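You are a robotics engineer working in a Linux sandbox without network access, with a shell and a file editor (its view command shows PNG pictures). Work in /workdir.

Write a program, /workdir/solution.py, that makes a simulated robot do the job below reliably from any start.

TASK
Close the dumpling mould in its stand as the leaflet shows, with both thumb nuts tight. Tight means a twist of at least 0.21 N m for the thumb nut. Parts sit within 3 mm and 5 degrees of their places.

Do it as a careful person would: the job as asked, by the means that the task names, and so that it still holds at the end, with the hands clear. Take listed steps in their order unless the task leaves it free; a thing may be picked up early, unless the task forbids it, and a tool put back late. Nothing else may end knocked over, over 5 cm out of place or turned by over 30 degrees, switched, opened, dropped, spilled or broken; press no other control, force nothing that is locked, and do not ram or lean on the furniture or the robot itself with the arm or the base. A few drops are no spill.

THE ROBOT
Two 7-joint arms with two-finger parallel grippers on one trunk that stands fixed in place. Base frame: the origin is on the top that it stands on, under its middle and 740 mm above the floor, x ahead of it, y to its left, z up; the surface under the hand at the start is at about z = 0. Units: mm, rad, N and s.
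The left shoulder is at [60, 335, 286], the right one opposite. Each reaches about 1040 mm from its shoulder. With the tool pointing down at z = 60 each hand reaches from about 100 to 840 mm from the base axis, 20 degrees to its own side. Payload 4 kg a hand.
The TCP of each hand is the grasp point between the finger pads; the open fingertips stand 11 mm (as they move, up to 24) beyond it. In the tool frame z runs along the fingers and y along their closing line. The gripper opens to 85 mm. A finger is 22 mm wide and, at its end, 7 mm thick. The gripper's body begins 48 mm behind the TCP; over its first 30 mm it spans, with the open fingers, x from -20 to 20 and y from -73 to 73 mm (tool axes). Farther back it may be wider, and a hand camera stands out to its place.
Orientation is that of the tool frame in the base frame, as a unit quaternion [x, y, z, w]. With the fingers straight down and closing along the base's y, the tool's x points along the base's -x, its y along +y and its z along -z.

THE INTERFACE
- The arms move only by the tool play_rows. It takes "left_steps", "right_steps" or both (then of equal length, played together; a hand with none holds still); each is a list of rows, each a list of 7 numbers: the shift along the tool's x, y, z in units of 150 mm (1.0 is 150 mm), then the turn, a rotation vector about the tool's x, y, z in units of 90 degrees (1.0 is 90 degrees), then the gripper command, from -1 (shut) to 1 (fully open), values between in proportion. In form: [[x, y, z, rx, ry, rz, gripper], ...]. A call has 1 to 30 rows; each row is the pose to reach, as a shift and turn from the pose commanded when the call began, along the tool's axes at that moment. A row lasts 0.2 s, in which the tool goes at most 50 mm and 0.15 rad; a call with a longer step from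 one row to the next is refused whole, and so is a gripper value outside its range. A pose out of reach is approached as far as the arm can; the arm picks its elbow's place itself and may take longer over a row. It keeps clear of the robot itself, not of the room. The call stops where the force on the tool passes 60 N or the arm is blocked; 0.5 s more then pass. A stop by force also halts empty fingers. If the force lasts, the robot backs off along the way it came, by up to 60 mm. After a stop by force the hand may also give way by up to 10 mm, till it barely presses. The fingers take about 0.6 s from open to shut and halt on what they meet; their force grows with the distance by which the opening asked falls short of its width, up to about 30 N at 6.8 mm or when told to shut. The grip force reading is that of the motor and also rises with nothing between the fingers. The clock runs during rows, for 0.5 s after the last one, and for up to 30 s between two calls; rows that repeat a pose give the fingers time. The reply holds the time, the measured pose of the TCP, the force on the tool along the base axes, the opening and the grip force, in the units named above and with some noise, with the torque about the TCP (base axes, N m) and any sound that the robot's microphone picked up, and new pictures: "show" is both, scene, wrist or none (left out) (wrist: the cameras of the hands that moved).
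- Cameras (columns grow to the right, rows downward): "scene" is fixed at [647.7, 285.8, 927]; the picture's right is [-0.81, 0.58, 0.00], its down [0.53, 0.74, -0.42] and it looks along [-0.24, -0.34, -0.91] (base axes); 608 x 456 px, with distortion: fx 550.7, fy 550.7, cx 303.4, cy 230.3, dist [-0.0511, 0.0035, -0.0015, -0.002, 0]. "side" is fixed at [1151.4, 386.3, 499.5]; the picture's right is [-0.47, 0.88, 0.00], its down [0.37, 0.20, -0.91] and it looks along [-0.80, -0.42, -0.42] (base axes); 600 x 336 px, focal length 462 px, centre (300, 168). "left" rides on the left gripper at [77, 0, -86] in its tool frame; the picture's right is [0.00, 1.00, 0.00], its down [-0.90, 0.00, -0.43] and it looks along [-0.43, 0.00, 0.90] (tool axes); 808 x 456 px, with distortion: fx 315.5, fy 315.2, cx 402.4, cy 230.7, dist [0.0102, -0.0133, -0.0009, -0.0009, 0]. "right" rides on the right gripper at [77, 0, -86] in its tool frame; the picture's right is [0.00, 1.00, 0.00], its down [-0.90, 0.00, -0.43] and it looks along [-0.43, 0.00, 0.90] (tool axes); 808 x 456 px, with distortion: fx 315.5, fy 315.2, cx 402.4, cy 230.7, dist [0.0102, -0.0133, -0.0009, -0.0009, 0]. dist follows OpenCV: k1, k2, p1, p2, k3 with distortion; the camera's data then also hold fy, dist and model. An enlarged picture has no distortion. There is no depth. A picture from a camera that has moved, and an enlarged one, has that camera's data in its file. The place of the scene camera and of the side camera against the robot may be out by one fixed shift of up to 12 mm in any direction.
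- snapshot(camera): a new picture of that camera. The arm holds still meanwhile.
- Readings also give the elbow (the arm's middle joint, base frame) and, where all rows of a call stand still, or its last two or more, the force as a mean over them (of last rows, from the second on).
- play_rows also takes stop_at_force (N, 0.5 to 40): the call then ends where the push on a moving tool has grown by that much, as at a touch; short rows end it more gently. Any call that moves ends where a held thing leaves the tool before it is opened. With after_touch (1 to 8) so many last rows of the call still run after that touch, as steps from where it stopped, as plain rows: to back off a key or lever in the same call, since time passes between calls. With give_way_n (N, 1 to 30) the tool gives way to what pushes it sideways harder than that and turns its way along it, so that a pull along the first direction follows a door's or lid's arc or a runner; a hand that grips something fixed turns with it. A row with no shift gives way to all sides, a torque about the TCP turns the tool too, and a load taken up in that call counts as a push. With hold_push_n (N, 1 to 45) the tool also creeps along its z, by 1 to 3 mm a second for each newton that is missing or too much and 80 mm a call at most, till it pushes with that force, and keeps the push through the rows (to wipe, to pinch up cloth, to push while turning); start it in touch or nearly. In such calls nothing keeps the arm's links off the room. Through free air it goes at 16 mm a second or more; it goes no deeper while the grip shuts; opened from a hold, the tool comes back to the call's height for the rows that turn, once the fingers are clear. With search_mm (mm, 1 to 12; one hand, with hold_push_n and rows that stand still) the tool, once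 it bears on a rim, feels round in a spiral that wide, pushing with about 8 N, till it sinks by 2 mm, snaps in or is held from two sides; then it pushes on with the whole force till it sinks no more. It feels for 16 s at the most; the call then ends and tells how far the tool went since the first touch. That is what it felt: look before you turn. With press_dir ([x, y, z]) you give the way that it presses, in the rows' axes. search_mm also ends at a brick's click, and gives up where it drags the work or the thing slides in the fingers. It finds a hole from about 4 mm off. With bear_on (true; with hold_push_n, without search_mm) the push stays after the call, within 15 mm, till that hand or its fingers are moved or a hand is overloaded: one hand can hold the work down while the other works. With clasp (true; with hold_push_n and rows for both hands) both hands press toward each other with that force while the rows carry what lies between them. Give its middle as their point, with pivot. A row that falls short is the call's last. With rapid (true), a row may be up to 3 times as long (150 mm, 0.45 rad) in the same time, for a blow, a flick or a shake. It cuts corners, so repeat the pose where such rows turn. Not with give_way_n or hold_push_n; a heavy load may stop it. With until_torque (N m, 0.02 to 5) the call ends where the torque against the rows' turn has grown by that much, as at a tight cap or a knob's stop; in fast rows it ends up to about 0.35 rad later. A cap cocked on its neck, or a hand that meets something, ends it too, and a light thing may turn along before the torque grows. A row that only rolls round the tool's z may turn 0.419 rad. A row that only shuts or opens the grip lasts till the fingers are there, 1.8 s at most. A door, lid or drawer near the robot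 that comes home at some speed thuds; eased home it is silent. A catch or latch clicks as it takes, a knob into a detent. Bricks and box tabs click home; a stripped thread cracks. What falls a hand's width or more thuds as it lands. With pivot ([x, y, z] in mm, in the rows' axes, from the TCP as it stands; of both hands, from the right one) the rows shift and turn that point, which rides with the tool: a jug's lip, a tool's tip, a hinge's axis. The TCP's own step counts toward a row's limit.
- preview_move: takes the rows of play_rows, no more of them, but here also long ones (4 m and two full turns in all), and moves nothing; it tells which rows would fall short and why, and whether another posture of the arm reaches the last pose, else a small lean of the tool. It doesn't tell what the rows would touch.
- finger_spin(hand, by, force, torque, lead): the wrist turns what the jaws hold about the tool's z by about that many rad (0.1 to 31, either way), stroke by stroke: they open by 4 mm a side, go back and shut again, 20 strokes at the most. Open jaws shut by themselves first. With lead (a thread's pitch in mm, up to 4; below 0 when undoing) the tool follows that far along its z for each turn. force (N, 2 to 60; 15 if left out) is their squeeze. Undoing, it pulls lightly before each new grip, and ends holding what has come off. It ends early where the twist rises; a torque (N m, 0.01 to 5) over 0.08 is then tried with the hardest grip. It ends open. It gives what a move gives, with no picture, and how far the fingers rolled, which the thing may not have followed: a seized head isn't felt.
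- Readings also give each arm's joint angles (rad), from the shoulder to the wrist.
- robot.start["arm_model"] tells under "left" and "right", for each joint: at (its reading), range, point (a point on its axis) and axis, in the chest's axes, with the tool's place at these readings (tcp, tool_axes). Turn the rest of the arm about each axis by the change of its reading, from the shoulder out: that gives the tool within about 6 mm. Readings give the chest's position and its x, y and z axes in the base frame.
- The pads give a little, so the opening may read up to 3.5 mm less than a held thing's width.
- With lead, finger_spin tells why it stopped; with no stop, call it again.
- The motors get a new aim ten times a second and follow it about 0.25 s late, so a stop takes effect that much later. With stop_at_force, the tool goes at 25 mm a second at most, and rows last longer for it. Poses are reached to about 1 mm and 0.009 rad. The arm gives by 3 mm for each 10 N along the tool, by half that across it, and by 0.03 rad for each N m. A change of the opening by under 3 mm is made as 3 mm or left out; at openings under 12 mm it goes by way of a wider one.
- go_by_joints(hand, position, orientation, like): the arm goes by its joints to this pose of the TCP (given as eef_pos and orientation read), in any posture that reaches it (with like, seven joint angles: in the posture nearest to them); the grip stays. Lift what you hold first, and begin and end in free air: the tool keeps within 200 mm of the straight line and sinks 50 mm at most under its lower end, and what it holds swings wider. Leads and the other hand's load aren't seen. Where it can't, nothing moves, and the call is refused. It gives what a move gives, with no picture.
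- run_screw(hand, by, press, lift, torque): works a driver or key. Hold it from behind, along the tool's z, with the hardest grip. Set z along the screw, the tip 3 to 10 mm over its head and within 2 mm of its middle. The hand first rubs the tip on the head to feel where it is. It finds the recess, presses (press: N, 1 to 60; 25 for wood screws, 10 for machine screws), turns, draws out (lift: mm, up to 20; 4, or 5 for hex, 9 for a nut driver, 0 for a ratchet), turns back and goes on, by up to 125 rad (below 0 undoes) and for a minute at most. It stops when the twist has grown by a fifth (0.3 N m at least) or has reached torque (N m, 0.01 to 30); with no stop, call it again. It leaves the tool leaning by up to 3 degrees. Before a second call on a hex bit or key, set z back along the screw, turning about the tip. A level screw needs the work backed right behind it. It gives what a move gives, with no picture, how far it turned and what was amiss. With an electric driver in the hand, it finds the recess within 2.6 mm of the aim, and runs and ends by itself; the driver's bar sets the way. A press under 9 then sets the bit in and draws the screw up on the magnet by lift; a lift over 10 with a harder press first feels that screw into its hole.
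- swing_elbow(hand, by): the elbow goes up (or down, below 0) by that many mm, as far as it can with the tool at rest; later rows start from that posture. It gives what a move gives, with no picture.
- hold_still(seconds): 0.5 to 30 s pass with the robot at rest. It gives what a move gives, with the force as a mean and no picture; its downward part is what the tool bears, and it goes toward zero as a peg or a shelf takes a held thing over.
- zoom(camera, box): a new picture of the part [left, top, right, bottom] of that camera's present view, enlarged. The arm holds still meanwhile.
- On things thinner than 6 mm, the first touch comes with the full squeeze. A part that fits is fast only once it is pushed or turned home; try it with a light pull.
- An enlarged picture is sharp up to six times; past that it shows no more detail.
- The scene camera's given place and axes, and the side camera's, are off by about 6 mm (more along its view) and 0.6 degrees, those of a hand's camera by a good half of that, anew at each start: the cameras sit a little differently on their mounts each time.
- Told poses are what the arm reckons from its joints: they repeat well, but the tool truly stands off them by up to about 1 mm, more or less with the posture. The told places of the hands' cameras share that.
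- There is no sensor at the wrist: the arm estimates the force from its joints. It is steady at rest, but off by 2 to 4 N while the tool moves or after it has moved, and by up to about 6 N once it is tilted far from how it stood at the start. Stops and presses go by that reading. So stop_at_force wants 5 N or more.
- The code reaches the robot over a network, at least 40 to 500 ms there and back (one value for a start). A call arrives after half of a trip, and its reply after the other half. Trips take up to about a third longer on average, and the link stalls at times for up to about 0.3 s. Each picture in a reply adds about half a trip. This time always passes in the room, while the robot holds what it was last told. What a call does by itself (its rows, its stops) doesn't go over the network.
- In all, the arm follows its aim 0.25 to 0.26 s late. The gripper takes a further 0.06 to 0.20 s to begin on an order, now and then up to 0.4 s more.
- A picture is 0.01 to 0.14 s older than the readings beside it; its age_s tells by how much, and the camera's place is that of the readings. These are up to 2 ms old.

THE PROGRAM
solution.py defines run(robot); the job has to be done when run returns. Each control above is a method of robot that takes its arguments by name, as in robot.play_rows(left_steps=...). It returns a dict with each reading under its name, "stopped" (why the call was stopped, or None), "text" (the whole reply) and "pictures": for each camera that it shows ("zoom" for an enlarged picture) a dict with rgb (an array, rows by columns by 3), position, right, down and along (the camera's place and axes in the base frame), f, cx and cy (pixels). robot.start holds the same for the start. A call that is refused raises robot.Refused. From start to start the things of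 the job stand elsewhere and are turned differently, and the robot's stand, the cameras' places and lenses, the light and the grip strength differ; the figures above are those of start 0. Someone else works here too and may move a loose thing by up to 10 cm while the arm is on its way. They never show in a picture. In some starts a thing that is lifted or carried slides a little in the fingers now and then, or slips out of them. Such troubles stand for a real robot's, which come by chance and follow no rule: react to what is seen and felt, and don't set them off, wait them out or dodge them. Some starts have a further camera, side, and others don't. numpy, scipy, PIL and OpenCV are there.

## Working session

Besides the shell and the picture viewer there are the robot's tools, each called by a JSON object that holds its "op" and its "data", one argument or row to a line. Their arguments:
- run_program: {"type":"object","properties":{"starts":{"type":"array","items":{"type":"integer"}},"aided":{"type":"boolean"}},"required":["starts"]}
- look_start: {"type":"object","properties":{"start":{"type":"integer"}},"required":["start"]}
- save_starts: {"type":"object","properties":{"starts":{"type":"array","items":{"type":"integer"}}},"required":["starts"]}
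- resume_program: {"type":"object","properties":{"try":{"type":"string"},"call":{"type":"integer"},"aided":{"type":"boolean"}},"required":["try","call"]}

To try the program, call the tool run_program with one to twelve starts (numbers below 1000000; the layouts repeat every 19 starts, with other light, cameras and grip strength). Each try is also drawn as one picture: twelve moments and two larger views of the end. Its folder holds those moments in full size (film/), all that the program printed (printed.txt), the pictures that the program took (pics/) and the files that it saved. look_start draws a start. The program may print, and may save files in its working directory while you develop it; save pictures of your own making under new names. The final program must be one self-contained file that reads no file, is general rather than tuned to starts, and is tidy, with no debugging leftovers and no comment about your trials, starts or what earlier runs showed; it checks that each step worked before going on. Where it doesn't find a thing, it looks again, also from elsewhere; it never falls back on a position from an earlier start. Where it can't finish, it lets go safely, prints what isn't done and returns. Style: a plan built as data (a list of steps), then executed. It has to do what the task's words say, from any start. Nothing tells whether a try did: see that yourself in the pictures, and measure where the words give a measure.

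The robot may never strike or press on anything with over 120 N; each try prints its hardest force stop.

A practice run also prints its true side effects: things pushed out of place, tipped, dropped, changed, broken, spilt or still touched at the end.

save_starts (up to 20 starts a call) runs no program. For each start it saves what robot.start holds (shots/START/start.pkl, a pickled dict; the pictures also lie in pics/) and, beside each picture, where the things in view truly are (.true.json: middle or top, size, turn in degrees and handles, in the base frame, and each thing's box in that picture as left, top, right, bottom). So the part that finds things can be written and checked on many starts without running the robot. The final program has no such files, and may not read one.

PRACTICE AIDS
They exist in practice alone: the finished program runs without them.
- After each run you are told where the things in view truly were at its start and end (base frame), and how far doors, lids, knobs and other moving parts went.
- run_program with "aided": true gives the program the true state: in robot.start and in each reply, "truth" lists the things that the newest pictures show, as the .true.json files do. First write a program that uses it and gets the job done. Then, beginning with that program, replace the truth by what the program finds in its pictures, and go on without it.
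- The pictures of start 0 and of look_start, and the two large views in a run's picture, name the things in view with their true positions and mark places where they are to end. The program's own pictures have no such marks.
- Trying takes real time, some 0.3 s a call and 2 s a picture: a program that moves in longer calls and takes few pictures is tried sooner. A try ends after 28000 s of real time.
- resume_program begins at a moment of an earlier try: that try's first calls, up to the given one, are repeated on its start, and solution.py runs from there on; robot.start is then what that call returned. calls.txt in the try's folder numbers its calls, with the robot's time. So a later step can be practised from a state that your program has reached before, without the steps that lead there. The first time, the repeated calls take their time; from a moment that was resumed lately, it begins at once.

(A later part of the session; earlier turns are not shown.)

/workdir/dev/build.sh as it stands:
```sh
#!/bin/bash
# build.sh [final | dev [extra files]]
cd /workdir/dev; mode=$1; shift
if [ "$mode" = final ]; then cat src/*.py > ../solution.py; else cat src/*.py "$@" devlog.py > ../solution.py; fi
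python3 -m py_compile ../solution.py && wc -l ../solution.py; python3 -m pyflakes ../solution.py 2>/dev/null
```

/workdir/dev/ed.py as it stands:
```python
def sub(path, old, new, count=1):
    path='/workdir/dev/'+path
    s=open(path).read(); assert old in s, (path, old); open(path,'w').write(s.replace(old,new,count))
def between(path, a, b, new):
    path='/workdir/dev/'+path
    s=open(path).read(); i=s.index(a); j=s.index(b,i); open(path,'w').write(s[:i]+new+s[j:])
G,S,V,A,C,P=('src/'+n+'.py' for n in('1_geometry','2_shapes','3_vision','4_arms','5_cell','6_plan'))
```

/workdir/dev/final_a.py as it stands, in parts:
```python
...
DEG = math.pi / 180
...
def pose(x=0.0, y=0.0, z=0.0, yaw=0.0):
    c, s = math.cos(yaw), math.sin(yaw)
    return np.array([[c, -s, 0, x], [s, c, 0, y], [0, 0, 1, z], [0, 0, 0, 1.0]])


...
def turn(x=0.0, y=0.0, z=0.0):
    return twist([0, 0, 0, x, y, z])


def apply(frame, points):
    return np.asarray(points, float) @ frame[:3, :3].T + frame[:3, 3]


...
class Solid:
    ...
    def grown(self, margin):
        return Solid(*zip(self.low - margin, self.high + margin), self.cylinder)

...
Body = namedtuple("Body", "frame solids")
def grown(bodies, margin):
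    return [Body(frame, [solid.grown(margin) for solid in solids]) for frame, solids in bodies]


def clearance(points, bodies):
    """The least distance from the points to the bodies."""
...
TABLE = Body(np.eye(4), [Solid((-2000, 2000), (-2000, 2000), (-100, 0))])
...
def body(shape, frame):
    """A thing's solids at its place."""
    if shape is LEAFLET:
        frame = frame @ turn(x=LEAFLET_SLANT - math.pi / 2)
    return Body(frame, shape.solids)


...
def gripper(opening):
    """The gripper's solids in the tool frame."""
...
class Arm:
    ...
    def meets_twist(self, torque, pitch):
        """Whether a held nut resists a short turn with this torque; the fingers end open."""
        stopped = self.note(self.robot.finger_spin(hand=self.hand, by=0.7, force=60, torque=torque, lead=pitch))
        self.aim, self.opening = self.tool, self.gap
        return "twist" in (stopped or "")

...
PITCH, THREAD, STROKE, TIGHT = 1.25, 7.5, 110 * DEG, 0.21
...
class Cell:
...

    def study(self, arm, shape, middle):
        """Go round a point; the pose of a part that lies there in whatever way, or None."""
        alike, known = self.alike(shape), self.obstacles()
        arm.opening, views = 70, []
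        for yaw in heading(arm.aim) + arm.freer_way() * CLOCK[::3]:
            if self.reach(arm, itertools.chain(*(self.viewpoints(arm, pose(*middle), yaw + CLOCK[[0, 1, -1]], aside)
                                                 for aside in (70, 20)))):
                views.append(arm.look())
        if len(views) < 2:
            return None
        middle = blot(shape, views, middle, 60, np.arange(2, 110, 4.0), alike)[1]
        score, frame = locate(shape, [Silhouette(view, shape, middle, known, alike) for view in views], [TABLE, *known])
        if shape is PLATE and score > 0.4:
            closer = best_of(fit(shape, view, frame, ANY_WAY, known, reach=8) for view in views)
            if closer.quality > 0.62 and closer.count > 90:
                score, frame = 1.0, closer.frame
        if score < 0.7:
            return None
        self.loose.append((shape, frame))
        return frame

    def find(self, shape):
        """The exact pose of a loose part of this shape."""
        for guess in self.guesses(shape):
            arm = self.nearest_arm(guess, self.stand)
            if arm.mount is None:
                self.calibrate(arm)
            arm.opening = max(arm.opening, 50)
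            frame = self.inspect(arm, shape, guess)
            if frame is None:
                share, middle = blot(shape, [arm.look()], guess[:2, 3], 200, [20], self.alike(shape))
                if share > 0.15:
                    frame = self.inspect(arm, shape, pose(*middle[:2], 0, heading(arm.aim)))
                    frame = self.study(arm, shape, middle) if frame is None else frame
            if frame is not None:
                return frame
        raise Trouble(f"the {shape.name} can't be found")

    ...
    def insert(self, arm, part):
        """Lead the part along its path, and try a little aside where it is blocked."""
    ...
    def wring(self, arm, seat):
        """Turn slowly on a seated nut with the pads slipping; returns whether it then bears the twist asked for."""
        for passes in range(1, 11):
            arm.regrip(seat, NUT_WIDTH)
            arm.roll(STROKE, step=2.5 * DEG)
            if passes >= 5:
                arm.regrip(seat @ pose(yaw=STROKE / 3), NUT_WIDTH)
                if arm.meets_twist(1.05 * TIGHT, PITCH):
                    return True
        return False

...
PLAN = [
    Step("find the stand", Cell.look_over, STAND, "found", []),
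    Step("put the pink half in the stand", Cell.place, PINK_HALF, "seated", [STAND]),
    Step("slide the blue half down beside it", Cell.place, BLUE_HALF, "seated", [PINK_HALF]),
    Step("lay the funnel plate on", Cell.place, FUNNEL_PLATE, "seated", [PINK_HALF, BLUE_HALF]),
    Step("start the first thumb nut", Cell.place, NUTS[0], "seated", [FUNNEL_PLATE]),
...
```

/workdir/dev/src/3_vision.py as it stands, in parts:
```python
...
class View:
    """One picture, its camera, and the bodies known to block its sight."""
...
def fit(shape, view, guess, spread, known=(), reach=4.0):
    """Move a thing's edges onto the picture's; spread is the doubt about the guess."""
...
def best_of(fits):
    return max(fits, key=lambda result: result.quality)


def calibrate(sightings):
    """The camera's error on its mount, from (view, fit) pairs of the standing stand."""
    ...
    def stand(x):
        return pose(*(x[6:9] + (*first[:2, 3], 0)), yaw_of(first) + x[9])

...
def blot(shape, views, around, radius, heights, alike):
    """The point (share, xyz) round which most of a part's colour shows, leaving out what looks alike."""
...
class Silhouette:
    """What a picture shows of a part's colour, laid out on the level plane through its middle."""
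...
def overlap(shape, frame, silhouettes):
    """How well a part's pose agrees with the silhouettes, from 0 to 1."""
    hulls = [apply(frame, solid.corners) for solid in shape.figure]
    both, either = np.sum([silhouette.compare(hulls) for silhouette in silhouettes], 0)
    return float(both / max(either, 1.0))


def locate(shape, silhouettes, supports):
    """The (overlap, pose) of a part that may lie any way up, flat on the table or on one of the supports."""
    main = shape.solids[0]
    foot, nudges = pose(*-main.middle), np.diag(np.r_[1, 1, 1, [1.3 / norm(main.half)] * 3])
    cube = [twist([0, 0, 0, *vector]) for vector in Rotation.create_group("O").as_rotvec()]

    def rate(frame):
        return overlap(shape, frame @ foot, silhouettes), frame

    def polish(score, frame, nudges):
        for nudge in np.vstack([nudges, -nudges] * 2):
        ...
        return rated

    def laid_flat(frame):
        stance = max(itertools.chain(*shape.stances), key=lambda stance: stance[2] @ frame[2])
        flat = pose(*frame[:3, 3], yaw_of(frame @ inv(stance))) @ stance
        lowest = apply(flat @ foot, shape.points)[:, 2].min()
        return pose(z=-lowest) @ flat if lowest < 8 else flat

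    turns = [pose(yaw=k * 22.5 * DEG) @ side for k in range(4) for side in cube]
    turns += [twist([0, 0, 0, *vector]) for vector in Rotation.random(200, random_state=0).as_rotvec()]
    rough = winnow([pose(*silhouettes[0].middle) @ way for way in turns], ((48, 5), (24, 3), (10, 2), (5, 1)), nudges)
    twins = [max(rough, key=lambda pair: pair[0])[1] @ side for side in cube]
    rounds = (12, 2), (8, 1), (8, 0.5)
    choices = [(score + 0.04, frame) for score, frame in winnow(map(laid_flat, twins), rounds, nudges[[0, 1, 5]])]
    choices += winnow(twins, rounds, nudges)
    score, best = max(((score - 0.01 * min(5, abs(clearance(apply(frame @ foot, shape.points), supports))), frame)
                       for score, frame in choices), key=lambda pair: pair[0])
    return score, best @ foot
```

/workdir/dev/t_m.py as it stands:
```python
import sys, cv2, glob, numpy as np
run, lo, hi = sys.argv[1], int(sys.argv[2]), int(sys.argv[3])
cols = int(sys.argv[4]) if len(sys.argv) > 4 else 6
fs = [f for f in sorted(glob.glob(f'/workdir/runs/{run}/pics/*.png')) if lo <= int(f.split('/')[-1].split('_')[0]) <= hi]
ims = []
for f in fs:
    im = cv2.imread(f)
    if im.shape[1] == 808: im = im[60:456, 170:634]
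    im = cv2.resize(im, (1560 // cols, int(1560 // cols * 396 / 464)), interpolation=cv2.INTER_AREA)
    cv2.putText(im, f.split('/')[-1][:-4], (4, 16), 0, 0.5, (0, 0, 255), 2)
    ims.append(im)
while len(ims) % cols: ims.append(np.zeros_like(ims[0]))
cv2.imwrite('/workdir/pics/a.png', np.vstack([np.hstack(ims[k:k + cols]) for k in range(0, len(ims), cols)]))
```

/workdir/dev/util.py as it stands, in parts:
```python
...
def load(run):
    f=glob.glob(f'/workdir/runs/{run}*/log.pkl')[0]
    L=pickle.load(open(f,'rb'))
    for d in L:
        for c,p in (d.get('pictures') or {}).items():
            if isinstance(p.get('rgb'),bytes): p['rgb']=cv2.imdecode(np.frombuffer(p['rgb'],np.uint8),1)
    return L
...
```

View /workdir/pics/a.png

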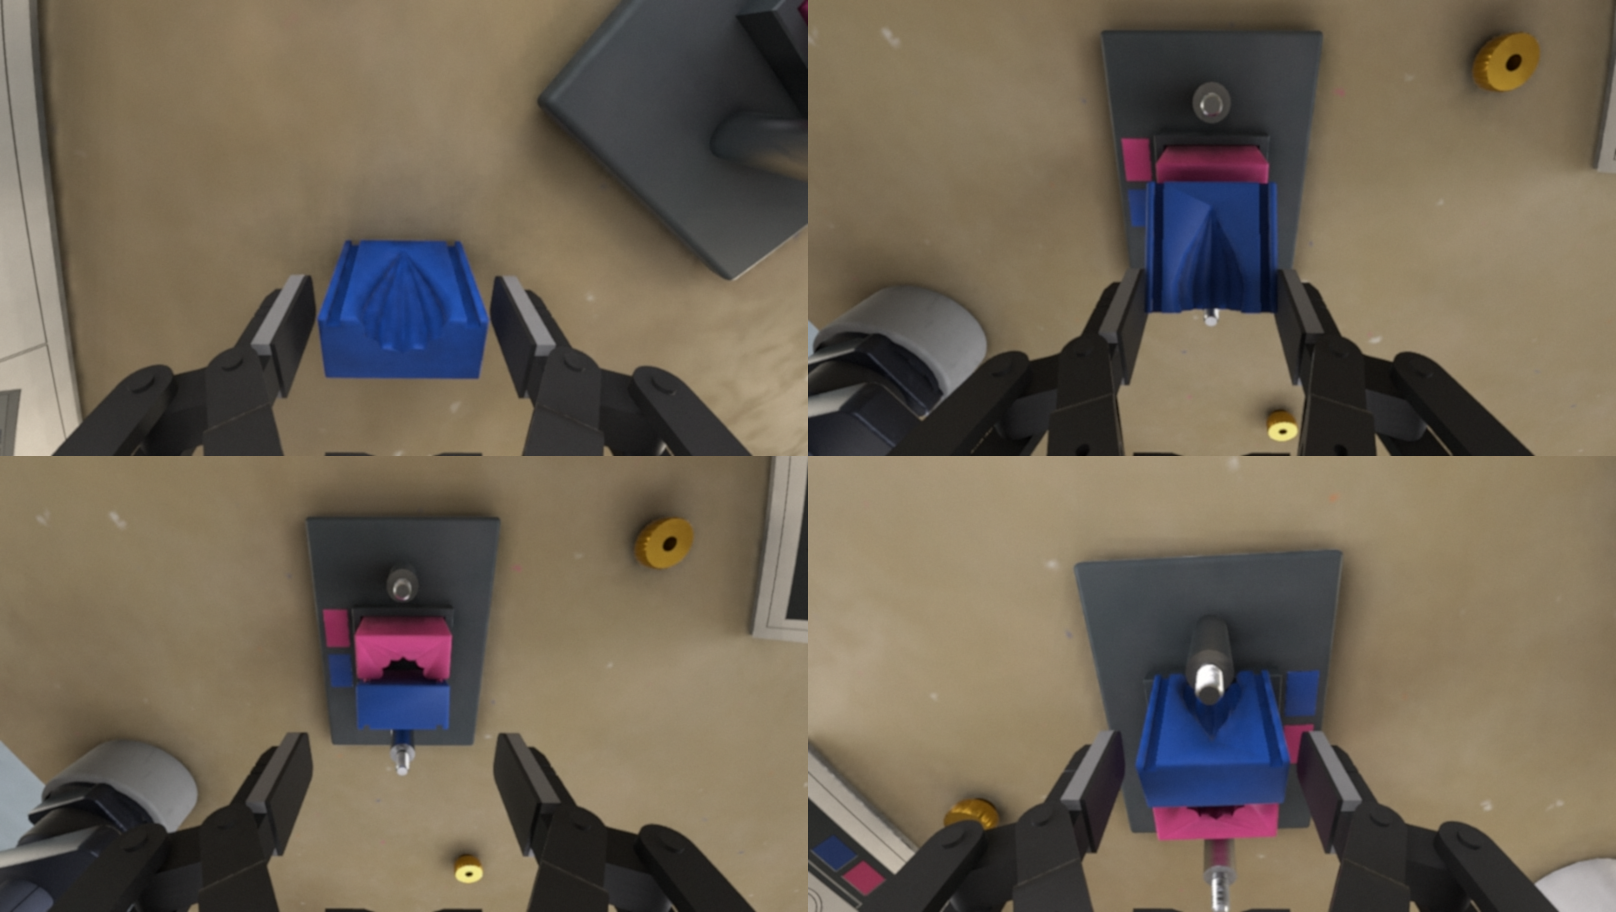

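```bash
cd /workdir/dev; cat t_loc.py; cat t_fit.py | head -50; sed -n 60,120p devlog.py; cat faults.py par.py caps.py notight.py
```

```text
import sys,re,glob; sys.path.insert(0,'/workdir'); import solution as S, numpy as np, pickle, time
from util import *
np.set_printoptions(suppress=True,precision=2,linewidth=200)
for run in sys.argv[1:]:
    f=glob.glob(f'/workdir/runs/{run}')[0]; L=load(run); lines=open(f+'/trace.txt').read().split('\n')
    mounts={}; 
    st=pickle.load(open(f+'/start.pkl','rb'))
    stand=leaf=None
    for l in lines:
        m=re.search(r'find_leaflet\(\) -> \[(.*?)\]',l)
        if m: v=list(map(float,m[1].split())); leaf=S.pose(*v[:3],v[3]*S.DEG)
        m=re.search(r'calibrate\((\w+)\) -> None \[(.*?)\] \[(.*?)\] \[(.*?)\]',l)
        if m:
            mounts[m[1]]=np.r_[list(map(float,m[2].split())),np.array(list(map(float,m[3].split())))*S.DEG]; v=list(map(float,m[4].split())); stand=S.pose(*v[:3],v[3]*S.DEG)
        m=re.search(r'\[(\d+) t\d+\] study\((\w+), ([\w ]+), \[(.*?)\]\) -> (.*)',l)
        if m:
            n=int(m[1]); hand=m[2]; shape={s.name:s for s in (S.PINK,S.BLUE,S.PLATE,S.NUT)}[m[3]]; mid=np.array(list(map(float,m[4].split()))[:3])
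            ds=[d for d in L if d['n']<=n and d.get('pictures')][-4:]
            views=[]
            for d in ds:
                s=d['state']; T=S.pose(*s[hand+'_eef_pos']); T[:3,:3]=S.Rotation.from_quat(s[hand+'_orientation']).as_matrix()
                if hand in d['pictures']: views.append(S.View(d['pictures'][hand],mounts[hand],[S.Body(T,S.gripper(s[hand+'_finger_gap']))]))
            known=[S.body(S.LEAFLET,leaf),S.body(S.STAND,stand)]
            alike=S.grown([S.Body(stand,S.POSTS)],1.5)
            mid=S.blot(shape,views,mid,60,np.arange(2,110,4.),alike)[1]
            t=time.process_time()
            sc,fr=S.locate(shape,[S.Silhouette(v,shape,mid,known,alike) for v in views],[S.TABLE,*known])
            if shape is S.PLATE:
                for v in views:
                    for z in (0,-5):
                        r=S.fit(shape,v,fr@S.pose(z=z),S.ANY_WAY,known,reach=8); print('    ',f'{r.quality:.2f}',r.count,S.apply(r.frame,(0,0,16)),S.yaw_of(r.frame)/S.DEG,S.tilt_of(r.frame)/S.DEG)
            tr=[(x['centre'],x['yaw'],x['tilt']) for x in ds[-1]['truth'] if x['name'][:4]==shape.name[:4]]
            tr=min(tr,key=lambda x:np.linalg.norm(np.array(x[0])-mid)) if tr else None
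            print(run,n,shape.name,f'{sc:.2f}',S.apply(fr,shape.solids[0].middle),fr[:3,2],'truth',tr,f'{time.process_time()-t:.1f}s')
import time,sys
src=''.join(open(f'src/{n}').read() for n in ('1_geometry.py','2_shapes.py','3_vision.py')); exec(src)
from util import *
np.set_printoptions(suppress=True,precision=2,linewidth=200)
def toolpose(st,h='left'):
    T=pose(*st[h+'_eef_pos']); T[:3,:3]=Rotation.from_quat(st[h+'_orientation']).as_matrix(); return T
def mkview(P,tag,mount=None,h='left'):
    p,st=P[tag]; return View(p,mount,[Body(toolpose(st,h),gripper(st[h+'_finger_gap']))])
def draw(view,items,k=2,crop=None,known=()):
    im=cv2.resize(view.rgb.astype('u1'),None,fx=k,fy=k,interpolation=cv2.INTER_CUBIC)
    allp=[]
    for shape,f in items:
        e=shape.edges(apply(inv(f.frame),view.eye)); X=apply(f.frame,e[:,:3])
        s=view.sees(X,[*known]+([] if shape.colour else [body(shape,f.frame)]))
        px=view.project(X[s]); allp.append(px)
        for u in px: cv2.circle(im,tuple(((u+.5)*k-.5).round().astype(int)),1,(255,0,0),-1)
        if f.matches is not None:
            for u in f.matches[1]: cv2.circle(im,tuple(((u+.5)*k-.5).round().astype(int)),1,(0,255,0),-1)
    if crop:
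        c=(np.vstack(allp).min(0)+np.vstack(allp).max(0))/2*k
        x=int(np.clip(c[0]-crop[0]/2,0,im.shape[1]-crop[0])); y=int(np.clip(c[1]-crop[1]/2,0,im.shape[0]-crop[1]))
        im=im[y:y+crop[1],x:x+crop[0]]
    return im
def show(F): return np.r_[F[:3,3],yaw_of(F)/DEG,tilt_of(F)/DEG]
FLAT=(6,6,.3,.002,.002,.1)
def cal(P,tags,around,verbose=True):
    S=[]
    for t in tags:
        v=mkview(P,t); t0=time.time()
        sc,g=search(STAND,[v],around,50,2.5)[0]; t1=time.time()
        f=fit(STAND,v,g,(6,6,4,.01,.01,.1),reach=6); m=marks_agree(v,f.frame)
        if m<0: f=fit(STAND,v,f.frame@pose(yaw=math.pi),(6,6,4,.01,.01,.1),reach=2)
        if verbose: print(t,'%.2f'%sc,show(g),show(f.frame),'q %.2f n %d marks %.2f  t %.2f %.2f'%(f.quality,f.count,m,t1-t0,time.time()-t1))
        S.append((v,f))
    m,F,rms=calibrate(S); print('mount',m[:3],m[3:]/DEG,'stand',show(F),rms)
    return m,F,S
if __name__=='__main__':
    for run,around,n in (('003',(545,20),7),('004',(426,44),4)):
        P=pics(load(run))
        m,F,S=cal(P,[f'stand{i}' for i in range(1,n)]+(['stand0'] if run=='004' else []),around)
        mz,Fz,Sz=cal(P,[f'standz{i}' for i in range(1,n)]+(['standz0'] if run=='004' else []),around,False)
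        for sub in itertools.combinations(range(min(4,len(S))),3):
            m3,F3,r=calibrate([S[i] for i in sub]); print('   ',sub,m3[:3],m3[3:]/DEG,show(F3))
        for sub in itertools.combinations(range(min(4,len(S))),2):
            m3,F3,r=calibrate([S[i] for i in sub]); print('   ',sub,m3[:3],m3[3:]/DEG,show(F3))
        for t in P:
            if t.startswith('stand'):
                v=mkview(P,t,m); f=fit(STAND,v,F@pose(2,-2,0,.02),FLAT); print('  ',t,show(inv(F)@f.frame),'%.2f'%f.quality,f.count)
        if run=='004': mont([draw(v,[(STAND,f)],2,(800,600)) for v,f in S],'a',2)
def mount_of(run,hand):
_trace(Cell,'look_over',lambda c,_:_fmt(c.stand)+_fmt(c.loose))
_trace(Cell,'reach',_arm)
_trace(Cell,'calibrate',lambda c,arm:f'{arm.mount[:3]} {arm.mount[3:]/DEG} {_fmt(c.stand)}')
for _n in('sight_stand','refresh','inspect','approach','put_down','confirm','recover','place','insert','tighten','study','check_unmoved','overview','spot','has_got_in'): _trace(Cell,_n)
_trace(Cell,'pick',_arm)
_trace(Arm,'unwind',lambda a:f'{a.joints}')
_cf=Arm.can_follow
def _c(arm,p):
    r=_cf(arm,p)
    if not r: print('    preview:',_LOG[-1]['text'][-260:])
    return r
Arm.can_follow=_c
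_trace(Cell,'sight_load',lambda c,arm,v:f'hold {untwist(arm.load.hold@DOWN)[:3]} {untwist(DOWN@arm.load.hold)[3:]/DEG}')
_trace(Arm,'feel',lambda arm,t,*a:f'err {arm.tool[:3,3]-t[:3,3]} F {_SPY[0].state[arm.hand+"_force"]}')
for _n in('locate','blot','best_of'):
    def _w(f,_n=_n):
        def g(*a):
            t=_time.process_time(); r=f(*a)
            print(f'    {_n} -> {_fmt(r)} ({_time.process_time()-t:.1f}s)')
            if _n=='locate':
                tr=[d['truth'] for d in _LOG if d.get('truth')]
                if tr: print('      truth',[(x['centre'],x['yaw'],x['tilt']) for x in tr[-1] if x['name'][:4]==a[0].name[:4]],'mine',apply(r[1],a[0].solids[0].middle),'up',r[1][:3,2])
            return r
        return g
    globals()[_n]=_w(globals()[_n])
for _n in ('look_over','place','tighten','recover'):
    PLAN[:]=[s._replace(action=getattr(Cell,_n)) if s.action.__name__==_n else s for s in PLAN]
_roll=Arm.roll
def _r(arm,angle,**k):
    h=heading(arm.tool); _roll(arm,angle,**k); st=_SPY[0].state
    print(f'    roll {wrap(h-heading(arm.tool))/DEG:.0f} z {arm.tool[2,3]:.1f} T {st[arm.hand+"_ft_torque"][2]} F {st[arm.hand+"_force"]} q7 {arm.joints[6]:.2f}')
Arm.roll=_r
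_trace(Arm,'meets_twist',lambda arm,*a:f'{_show(arm.tool@DOWN)} gap {arm.gap} q {arm.joints}')
_trace(Cell,'boss_up')
_run=run
def run(robot):
    _SPY[0]=_Spy(robot); t0=_time.process_time()
    if 'RESUME' in globals(): _SPY[0].resume(*RESUME)
    _pk.dump(_SPY[0].start,open('start.pkl','wb'))
    import contextlib, io, sys
    out=open('trace.txt','w',buffering=1)
    try:
        with contextlib.redirect_stdout(out): _run(_SPY[0])
    except SystemError as e: print('CAPPED',e)
    finally:
        out.close(); print(''.join(l for l in open('trace.txt') if not l.startswith(' ')),end='')
        print('cpu',round(_time.process_time()-t0),'calls',_SPY[0].n)
        _pk.dump(_LOG,open('log.pkl','wb'))

# ---- fault injection
import random as _rnd
_DROPS={}; _follow=Arm.follow; _lowered=lowered; _R=[None]
def lowered(arm,route,bodies):
    return route if _R[0].random()<HIGH else _lowered(arm,route,bodies)
def _f(arm,poses):
    if _R[0] is None: _R[0]=_rnd.Random(float(arm.robot.start['left_eef_pos'][0])+SEED)
    r=_R[0]
    if arm.load and len(poses)>5:
        name=arm.load.shape.name; n=_DROPS.get(name,0)
        if n<(2 if name=='thumb nut' else 1) and r.random()<CHANCE:
            _DROPS[name]=n+1; k=r.randrange(len(poses)//3,len(poses)); w=arm.load.grasp.width; arm.load=None
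            P=(poses+poses[-1:]*3)[:k+3]
            arm.play(P,[0]*(k-1)+[w+25]*4); arm.grip(0) if arm.tool[2,3]>120 else None
            raise Trouble(f'INJECTED drop of the {name} at {_show(arm.tool@DOWN)}')
    return _follow(arm,poses)
Arm.follow=_f
HIGH,CHANCE,SEED=0.6,0.8,1
MAX_CALLS,MAX_CPU=850,600
PLAN[:]=PLAN[:6]
MAX_CALLS=750
MAX_CPU=500
```

```bash
cd /workdir/dev; cat > t_side.py <<'EOF'
import sys, json, cv2, numpy as np, math
sys.path.insert(0,'/workdir'); import solution as S
np.set_printoptions(suppress=True,precision=2,linewidth=200)
CAM=S.pose(77,0,-86); a=np.array([[0,1,0],[-0.9026,0,-0.4305],[-0.4305,0,0.9026]]).T; CAM[:3,:3]=a
def view(run,n,hand,mount=None,gap=70):
    p=json.load(open(f'/workdir/runs/{run}/pics/{n:03d}_{hand}.json')); p['rgb']=cv2.imread(f'/workdir/runs/{run}/pics/{n:03d}_{hand}.png')[:,:,::-1]
    v=S.View(p,mount); v.tool=v.told@np.linalg.inv(CAM); v.blockers=[S.Body(v.tool,S.gripper(gap))]; return v
def calib(run,ns,hand,stand):
    ss=[]
    for n in ns:
        v=view(run,n,hand,None,85); ss.append((v,S.best_of(S.fit(S.STAND,v,stand@S.pose(z=z),S.UNCALIBRATED,reach=6) for z in (0,6,-6))))
    return S.calibrate(ss)
if __name__=='__main__':
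    run='031_start1008'; mount,stand,mis=calib(run,(15,19,23),'right',S.pose(278,51,0,-109*S.DEG)); print(mount,mis)
    known=[S.body(S.STAND,stand)]; alike=S.grown([S.Body(stand,S.POSTS)],1.5); shape=S.BLUE
    for ns in ((143,147,151,154),(211,214,217,223),(249,252,256,259),(315,319,322,325),(376,379,382,385),(438,441,444,450)):
        vs=[view(run,n,'right',mount) for n in ns]
        mid=np.mean([v.tool[:3,3] for v in vs],0); mid[2]=26
        mid=S.blot(shape,vs,mid,60,np.arange(2,110,4.),alike)[1]
        sil=[S.Silhouette(v,shape,mid,known,alike) for v in vs]
        sc,fr=S.locate(shape,sil,[S.TABLE,*known]); print(ns,f'{sc:.3f}',fr[:3,3],'z',fr[:3,2],'x',fr[:3,0])
        c=S.pose(z=26)
        for r in ([0,0,0],[90,0,0],[180,0,0],[-90,0,0]):
            print('    ',r,[round(S.overlap(shape,fr@c@S.turn(*np.radians(r))@S.pose(yaw=y)@np.linalg.inv(c),sil),3) for y in (0,math.pi)])
EOF
python3 t_side.py
```

```text
[-0.55 -0.13  1.43 -0.    0.    0.  ] 0.33319366438856796
(143, 147, 151, 154) 0.932 [379.51 -36.23  52.  ] z [ 0.  0. -1.] x [-0.89 -0.45  0.  ]
     [0, 0, 0] [0.892, 0.865]
     [90, 0, 0] [0.877, 0.879]
     [180, 0, 0] [0.851, 0.854]
     [-90, 0, 0] [0.881, 0.882]
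(211, 214, 217, 223) 0.935 [379.36 -37.91  26.  ] z [ 0.44 -0.9   0.  ] x [-0.9  -0.44  0.  ]
     [0, 0, 0] [0.895, 0.894]
     [90, 0, 0] [0.861, 0.872]
     [180, 0, 0] [0.893, 0.893]
     [-90, 0, 0] [0.874, 0.878]
(249, 252, 256, 259) 0.926 [389.94 -60.66  52.  ] z [ 0.  0. -1.] x [-0.88 -0.47  0.  ]
     [0, 0, 0] [0.886, 0.859]
     [90, 0, 0] [0.875, 0.877]
     [180, 0, 0] [0.85, 0.851]
     [-90, 0, 0] [0.875, 0.874]
(315, 319, 322, 325) 0.940 [407.39 -69.22  26.  ] z [ 0.49 -0.87  0.  ] x [-0.87 -0.49  0.  ]
     [0, 0, 0] [0.9, 0.899]
     [90, 0, 0] [0.872, 0.872]
     [180, 0, 0] [0.897, 0.898]
     [-90, 0, 0] [0.879, 0.883]
(376, 379, 382, 385) 0.939 [ 423.19 -101.31   26.  ] z [-0.49  0.87  0.  ] x [-0.87 -0.49  0.  ]
     [0, 0, 0] [0.899, 0.9]
     [90, 0, 0] [0.882, 0.885]
     [180, 0, 0] [0.901, 0.899]
     [-90, 0, 0] [0.873, 0.874]
(438, 441, 444, 450) 0.940 [407.63 -68.25  26.  ] z [ 0.5  -0.87  0.  ] x [-0.87 -0.5   0.  ]
     [0, 0, 0] [0.9, 0.897]
     [90, 0, 0] [0.868, 0.874]
     [180, 0, 0] [0.897, 0.897]
     [-90, 0, 0] [0.879, 0.882]
```

```bash
cd /workdir/dev; python3 t_m.py 031_start1001 20 110 6; cp ../pics/a.png ../pics/b.png; python3 t_m.py 031_start1011 55 150 6; sed -n 50,100p ../runs/031_start1011/calls.txt | tr '\n' ';'
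```

```text
50 78.0 s snapshot;51 79.0 s snapshot;52 79.6 s preview_move;53 80.8 s play_rows;54 81.2 s snapshot;55 83.5 s preview_move;56 85.3 s play_rows;57 85.6 s snapshot;58 87.2 s play_rows;59 88.5 s play_rows;60 91.1 s play_rows;61 91.5 s snapshot;62 93.7 s play_rows;63 95.3 s play_rows;64 97.1 s preview_move;65 102.1 s play_rows;66 105.3 s play_rows;67 106.3 s preview_move;68 109.6 s play_rows;69 111.0 s play_rows;70 112.2 s play_rows;71 113.6 s play_rows;72 114.9 s play_rows;73 117.1 s play_rows;74 121.8 s go_by_joints;75 122.7 s preview_move;76 128.5 s play_rows;77 131.3 s play_rows;78 131.7 s snapshot;79 132.4 s preview_move;80 135.0 s play_rows;81 135.3 s snapshot;82 136.5 s preview_move;83 141.5 s play_rows;84 143.0 s play_rows;85 143.3 s snapshot;86 146.8 s swing_elbow;87 147.3 s preview_move;88 152.4 s play_rows;89 154.2 s play_rows;90 154.6 s snapshot;91 156.1 s play_rows;92 158.7 s play_rows;93 159.1 s snapshot;94 161.3 s play_rows;95 162.9 s play_rows;96 163.7 s preview_move;97 166.9 s play_rows;98 167.3 s snapshot;99 169.2 s play_rows;100 169.5 s snapshot;
```

View /workdir/pics/b.png

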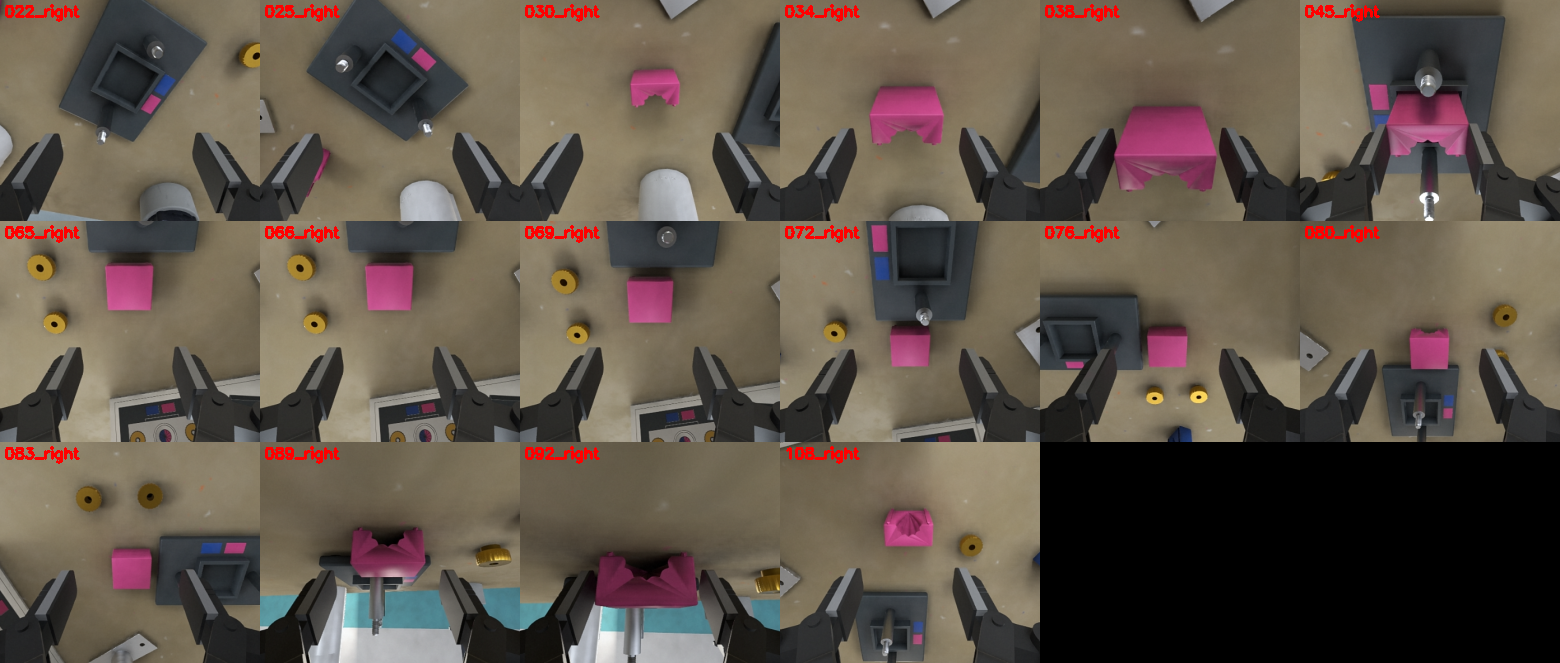

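View /workdir/pics/a.png

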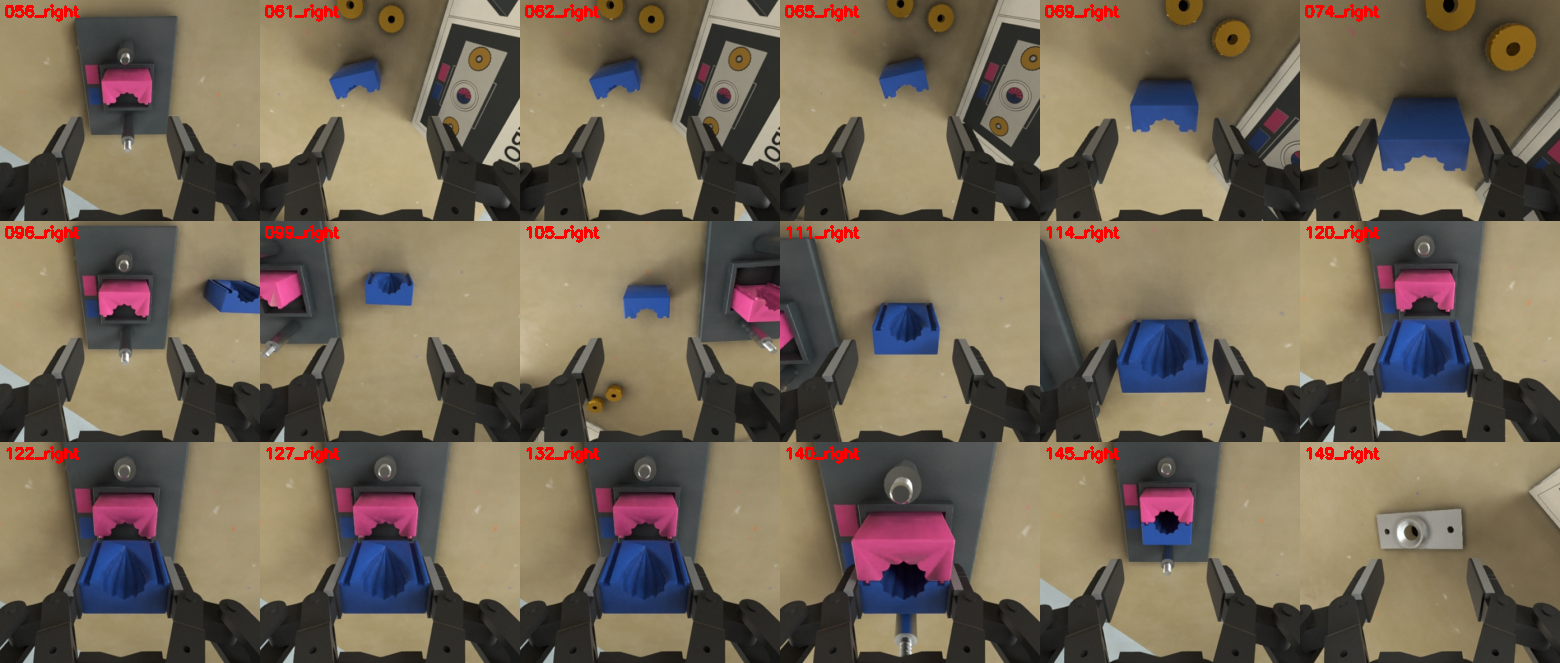

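```bash
cd /workdir/dev; python3 - <<'EOF'
from ed import *
sub(V, '''def locate(shape, silhouettes, supports):
    """The (overlap, pose) of a part that may lie any way up, flat on the table or on one of the supports."""
''', '''def locate(shape, silhouettes, supports, expected):
    """The (overlap, pose) of a part that may lie any way up, flat on the table or on one of the supports.

    Where the pictures leave it open, its top is taken to point the same way as in the expected pose.
    """
''')
sub(V, '''    turns = [pose(yaw=k * 22.5 * DEG)''', '''    def credit(frame):
        gap = abs(clearance(apply(frame @ foot, shape.points), supports))
        return 0.006 * frame[:2, 2] @ expected[:2, 2] - 0.01 * min(5, gap)

    turns = [pose(yaw=k * 22.5 * DEG)''')
sub(V, '''    score, best = max(((score - 0.01 * min(5, abs(clearance(apply(frame @ foot, shape.points), supports))), frame)
                       for score, frame in choices), key=lambda pair: pair[0])
''', '''    score, best = max(((score + credit(frame), frame) for score, frame in choices), key=lambda pair: pair[0])
''')
sub(C, "def study(self, arm, shape, middle):", "def study(self, arm, shape, middle, expected):")
sub(C, """        score, frame = locate(shape, [Silhouette(view, shape, middle, known, alike) for view in views], [TABLE, *known])
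""", """        silhouettes = [Silhouette(view, shape, middle, known, alike) for view in views]
        score, frame = locate(shape, silhouettes, [TABLE, *known], expected)
""")
sub(C, "self.study(arm, shape, middle) if", "self.study(arm, shape, middle, guess) if")
sub(C, "arm.meets_twist(1.05 * TIGHT, PITCH)", "arm.meets_twist(TIGHT, PITCH)")
EOF
./build.sh final
python3 - <<'EOF'
import sys; sys.path.insert(0,'/workdir/dev')
from t_side import *
run='031_start1008'; mount,stand,mis=calib(run,(15,19,23),'right',S.pose(278,51,0,-109*S.DEG))
known=[S.body(S.STAND,stand)]; alike=S.grown([S.Body(stand,S.POSTS)],1.5); shape=S.BLUE
for ns in ((143,147,151,154),(211,214,217,223),(315,319,322,325),(376,379,382,385),(438,441,444,450)):
    vs=[view(run,n,'right',mount) for n in ns]
    mid=np.mean([v.tool[:3,3] for v in vs],0); mid[2]=26
    mid=S.blot(shape,vs,mid,60,np.arange(2,110,4.),alike)[1]
    sil=[S.Silhouette(v,shape,mid,known,alike) for v in vs]
    for s in (1,-1):
        e=S.pose(yaw=0.5)@S.turn(x=s*math.pi/2)
        sc,fr=S.locate(shape,sil,[S.TABLE,*known],e); print(ns,f'{sc:.3f}','expected',e[:3,2],'z',fr[:3,2],'x',fr[:3,0])
EOF
```

```text
1762 ../solution.py
(143, 147, 151, 154) 0.932 expected [ 0.48 -0.88  0.  ] z [ 0.  0. -1.] x [-0.89 -0.45  0.  ]
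(143, 147, 151, 154) 0.932 expected [-0.48  0.88  0.  ] z [ 0.  0. -1.] x [-0.89 -0.45  0.  ]
(211, 214, 217, 223) 0.941 expected [ 0.48 -0.88  0.  ] z [ 0.44 -0.9   0.  ] x [-0.9  -0.44  0.  ]
(211, 214, 217, 223) 0.940 expected [-0.48  0.88  0.  ] z [-0.45  0.89  0.  ] x [-0.89 -0.45  0.  ]
(315, 319, 322, 325) 0.946 expected [ 0.48 -0.88  0.  ] z [ 0.49 -0.87  0.  ] x [-0.87 -0.49  0.  ]
(315, 319, 322, 325) 0.945 expected [-0.48  0.88  0.  ] z [-0.49  0.87  0.  ] x [-0.87 -0.49  0.  ]
(376, 379, 382, 385) 0.944 expected [ 0.48 -0.88  0.  ] z [ 0.51 -0.86  0.  ] x [-0.86 -0.51  0.  ]
(376, 379, 382, 385) 0.945 expected [-0.48  0.88  0.  ] z [-0.49  0.87  0.  ] x [-0.87 -0.49  0.  ]
(438, 441, 444, 450) 0.946 expected [ 0.48 -0.88  0.  ] z [ 0.5  -0.87  0.  ] x [-0.87 -0.5   0.  ]
(438, 441, 444, 450) 0.944 expected [-0.48  0.88  0.  ] z [-0.5   0.87  0.  ] x [0.87 0.5  0.  ]
```

```bash
cd /workdir/dev; cat > par.py <<'EOF'
HIGH,CHANCE,SEED=0.3,0.8,5
EOF
cat > notight.py <<'EOF'
PLAN[:]=PLAN[:6]
MAX_CALLS=700
MAX_CPU=550
EOF
./build.sh dev par.py faults.py notight.py
```

```text
1891 ../solution.py
```

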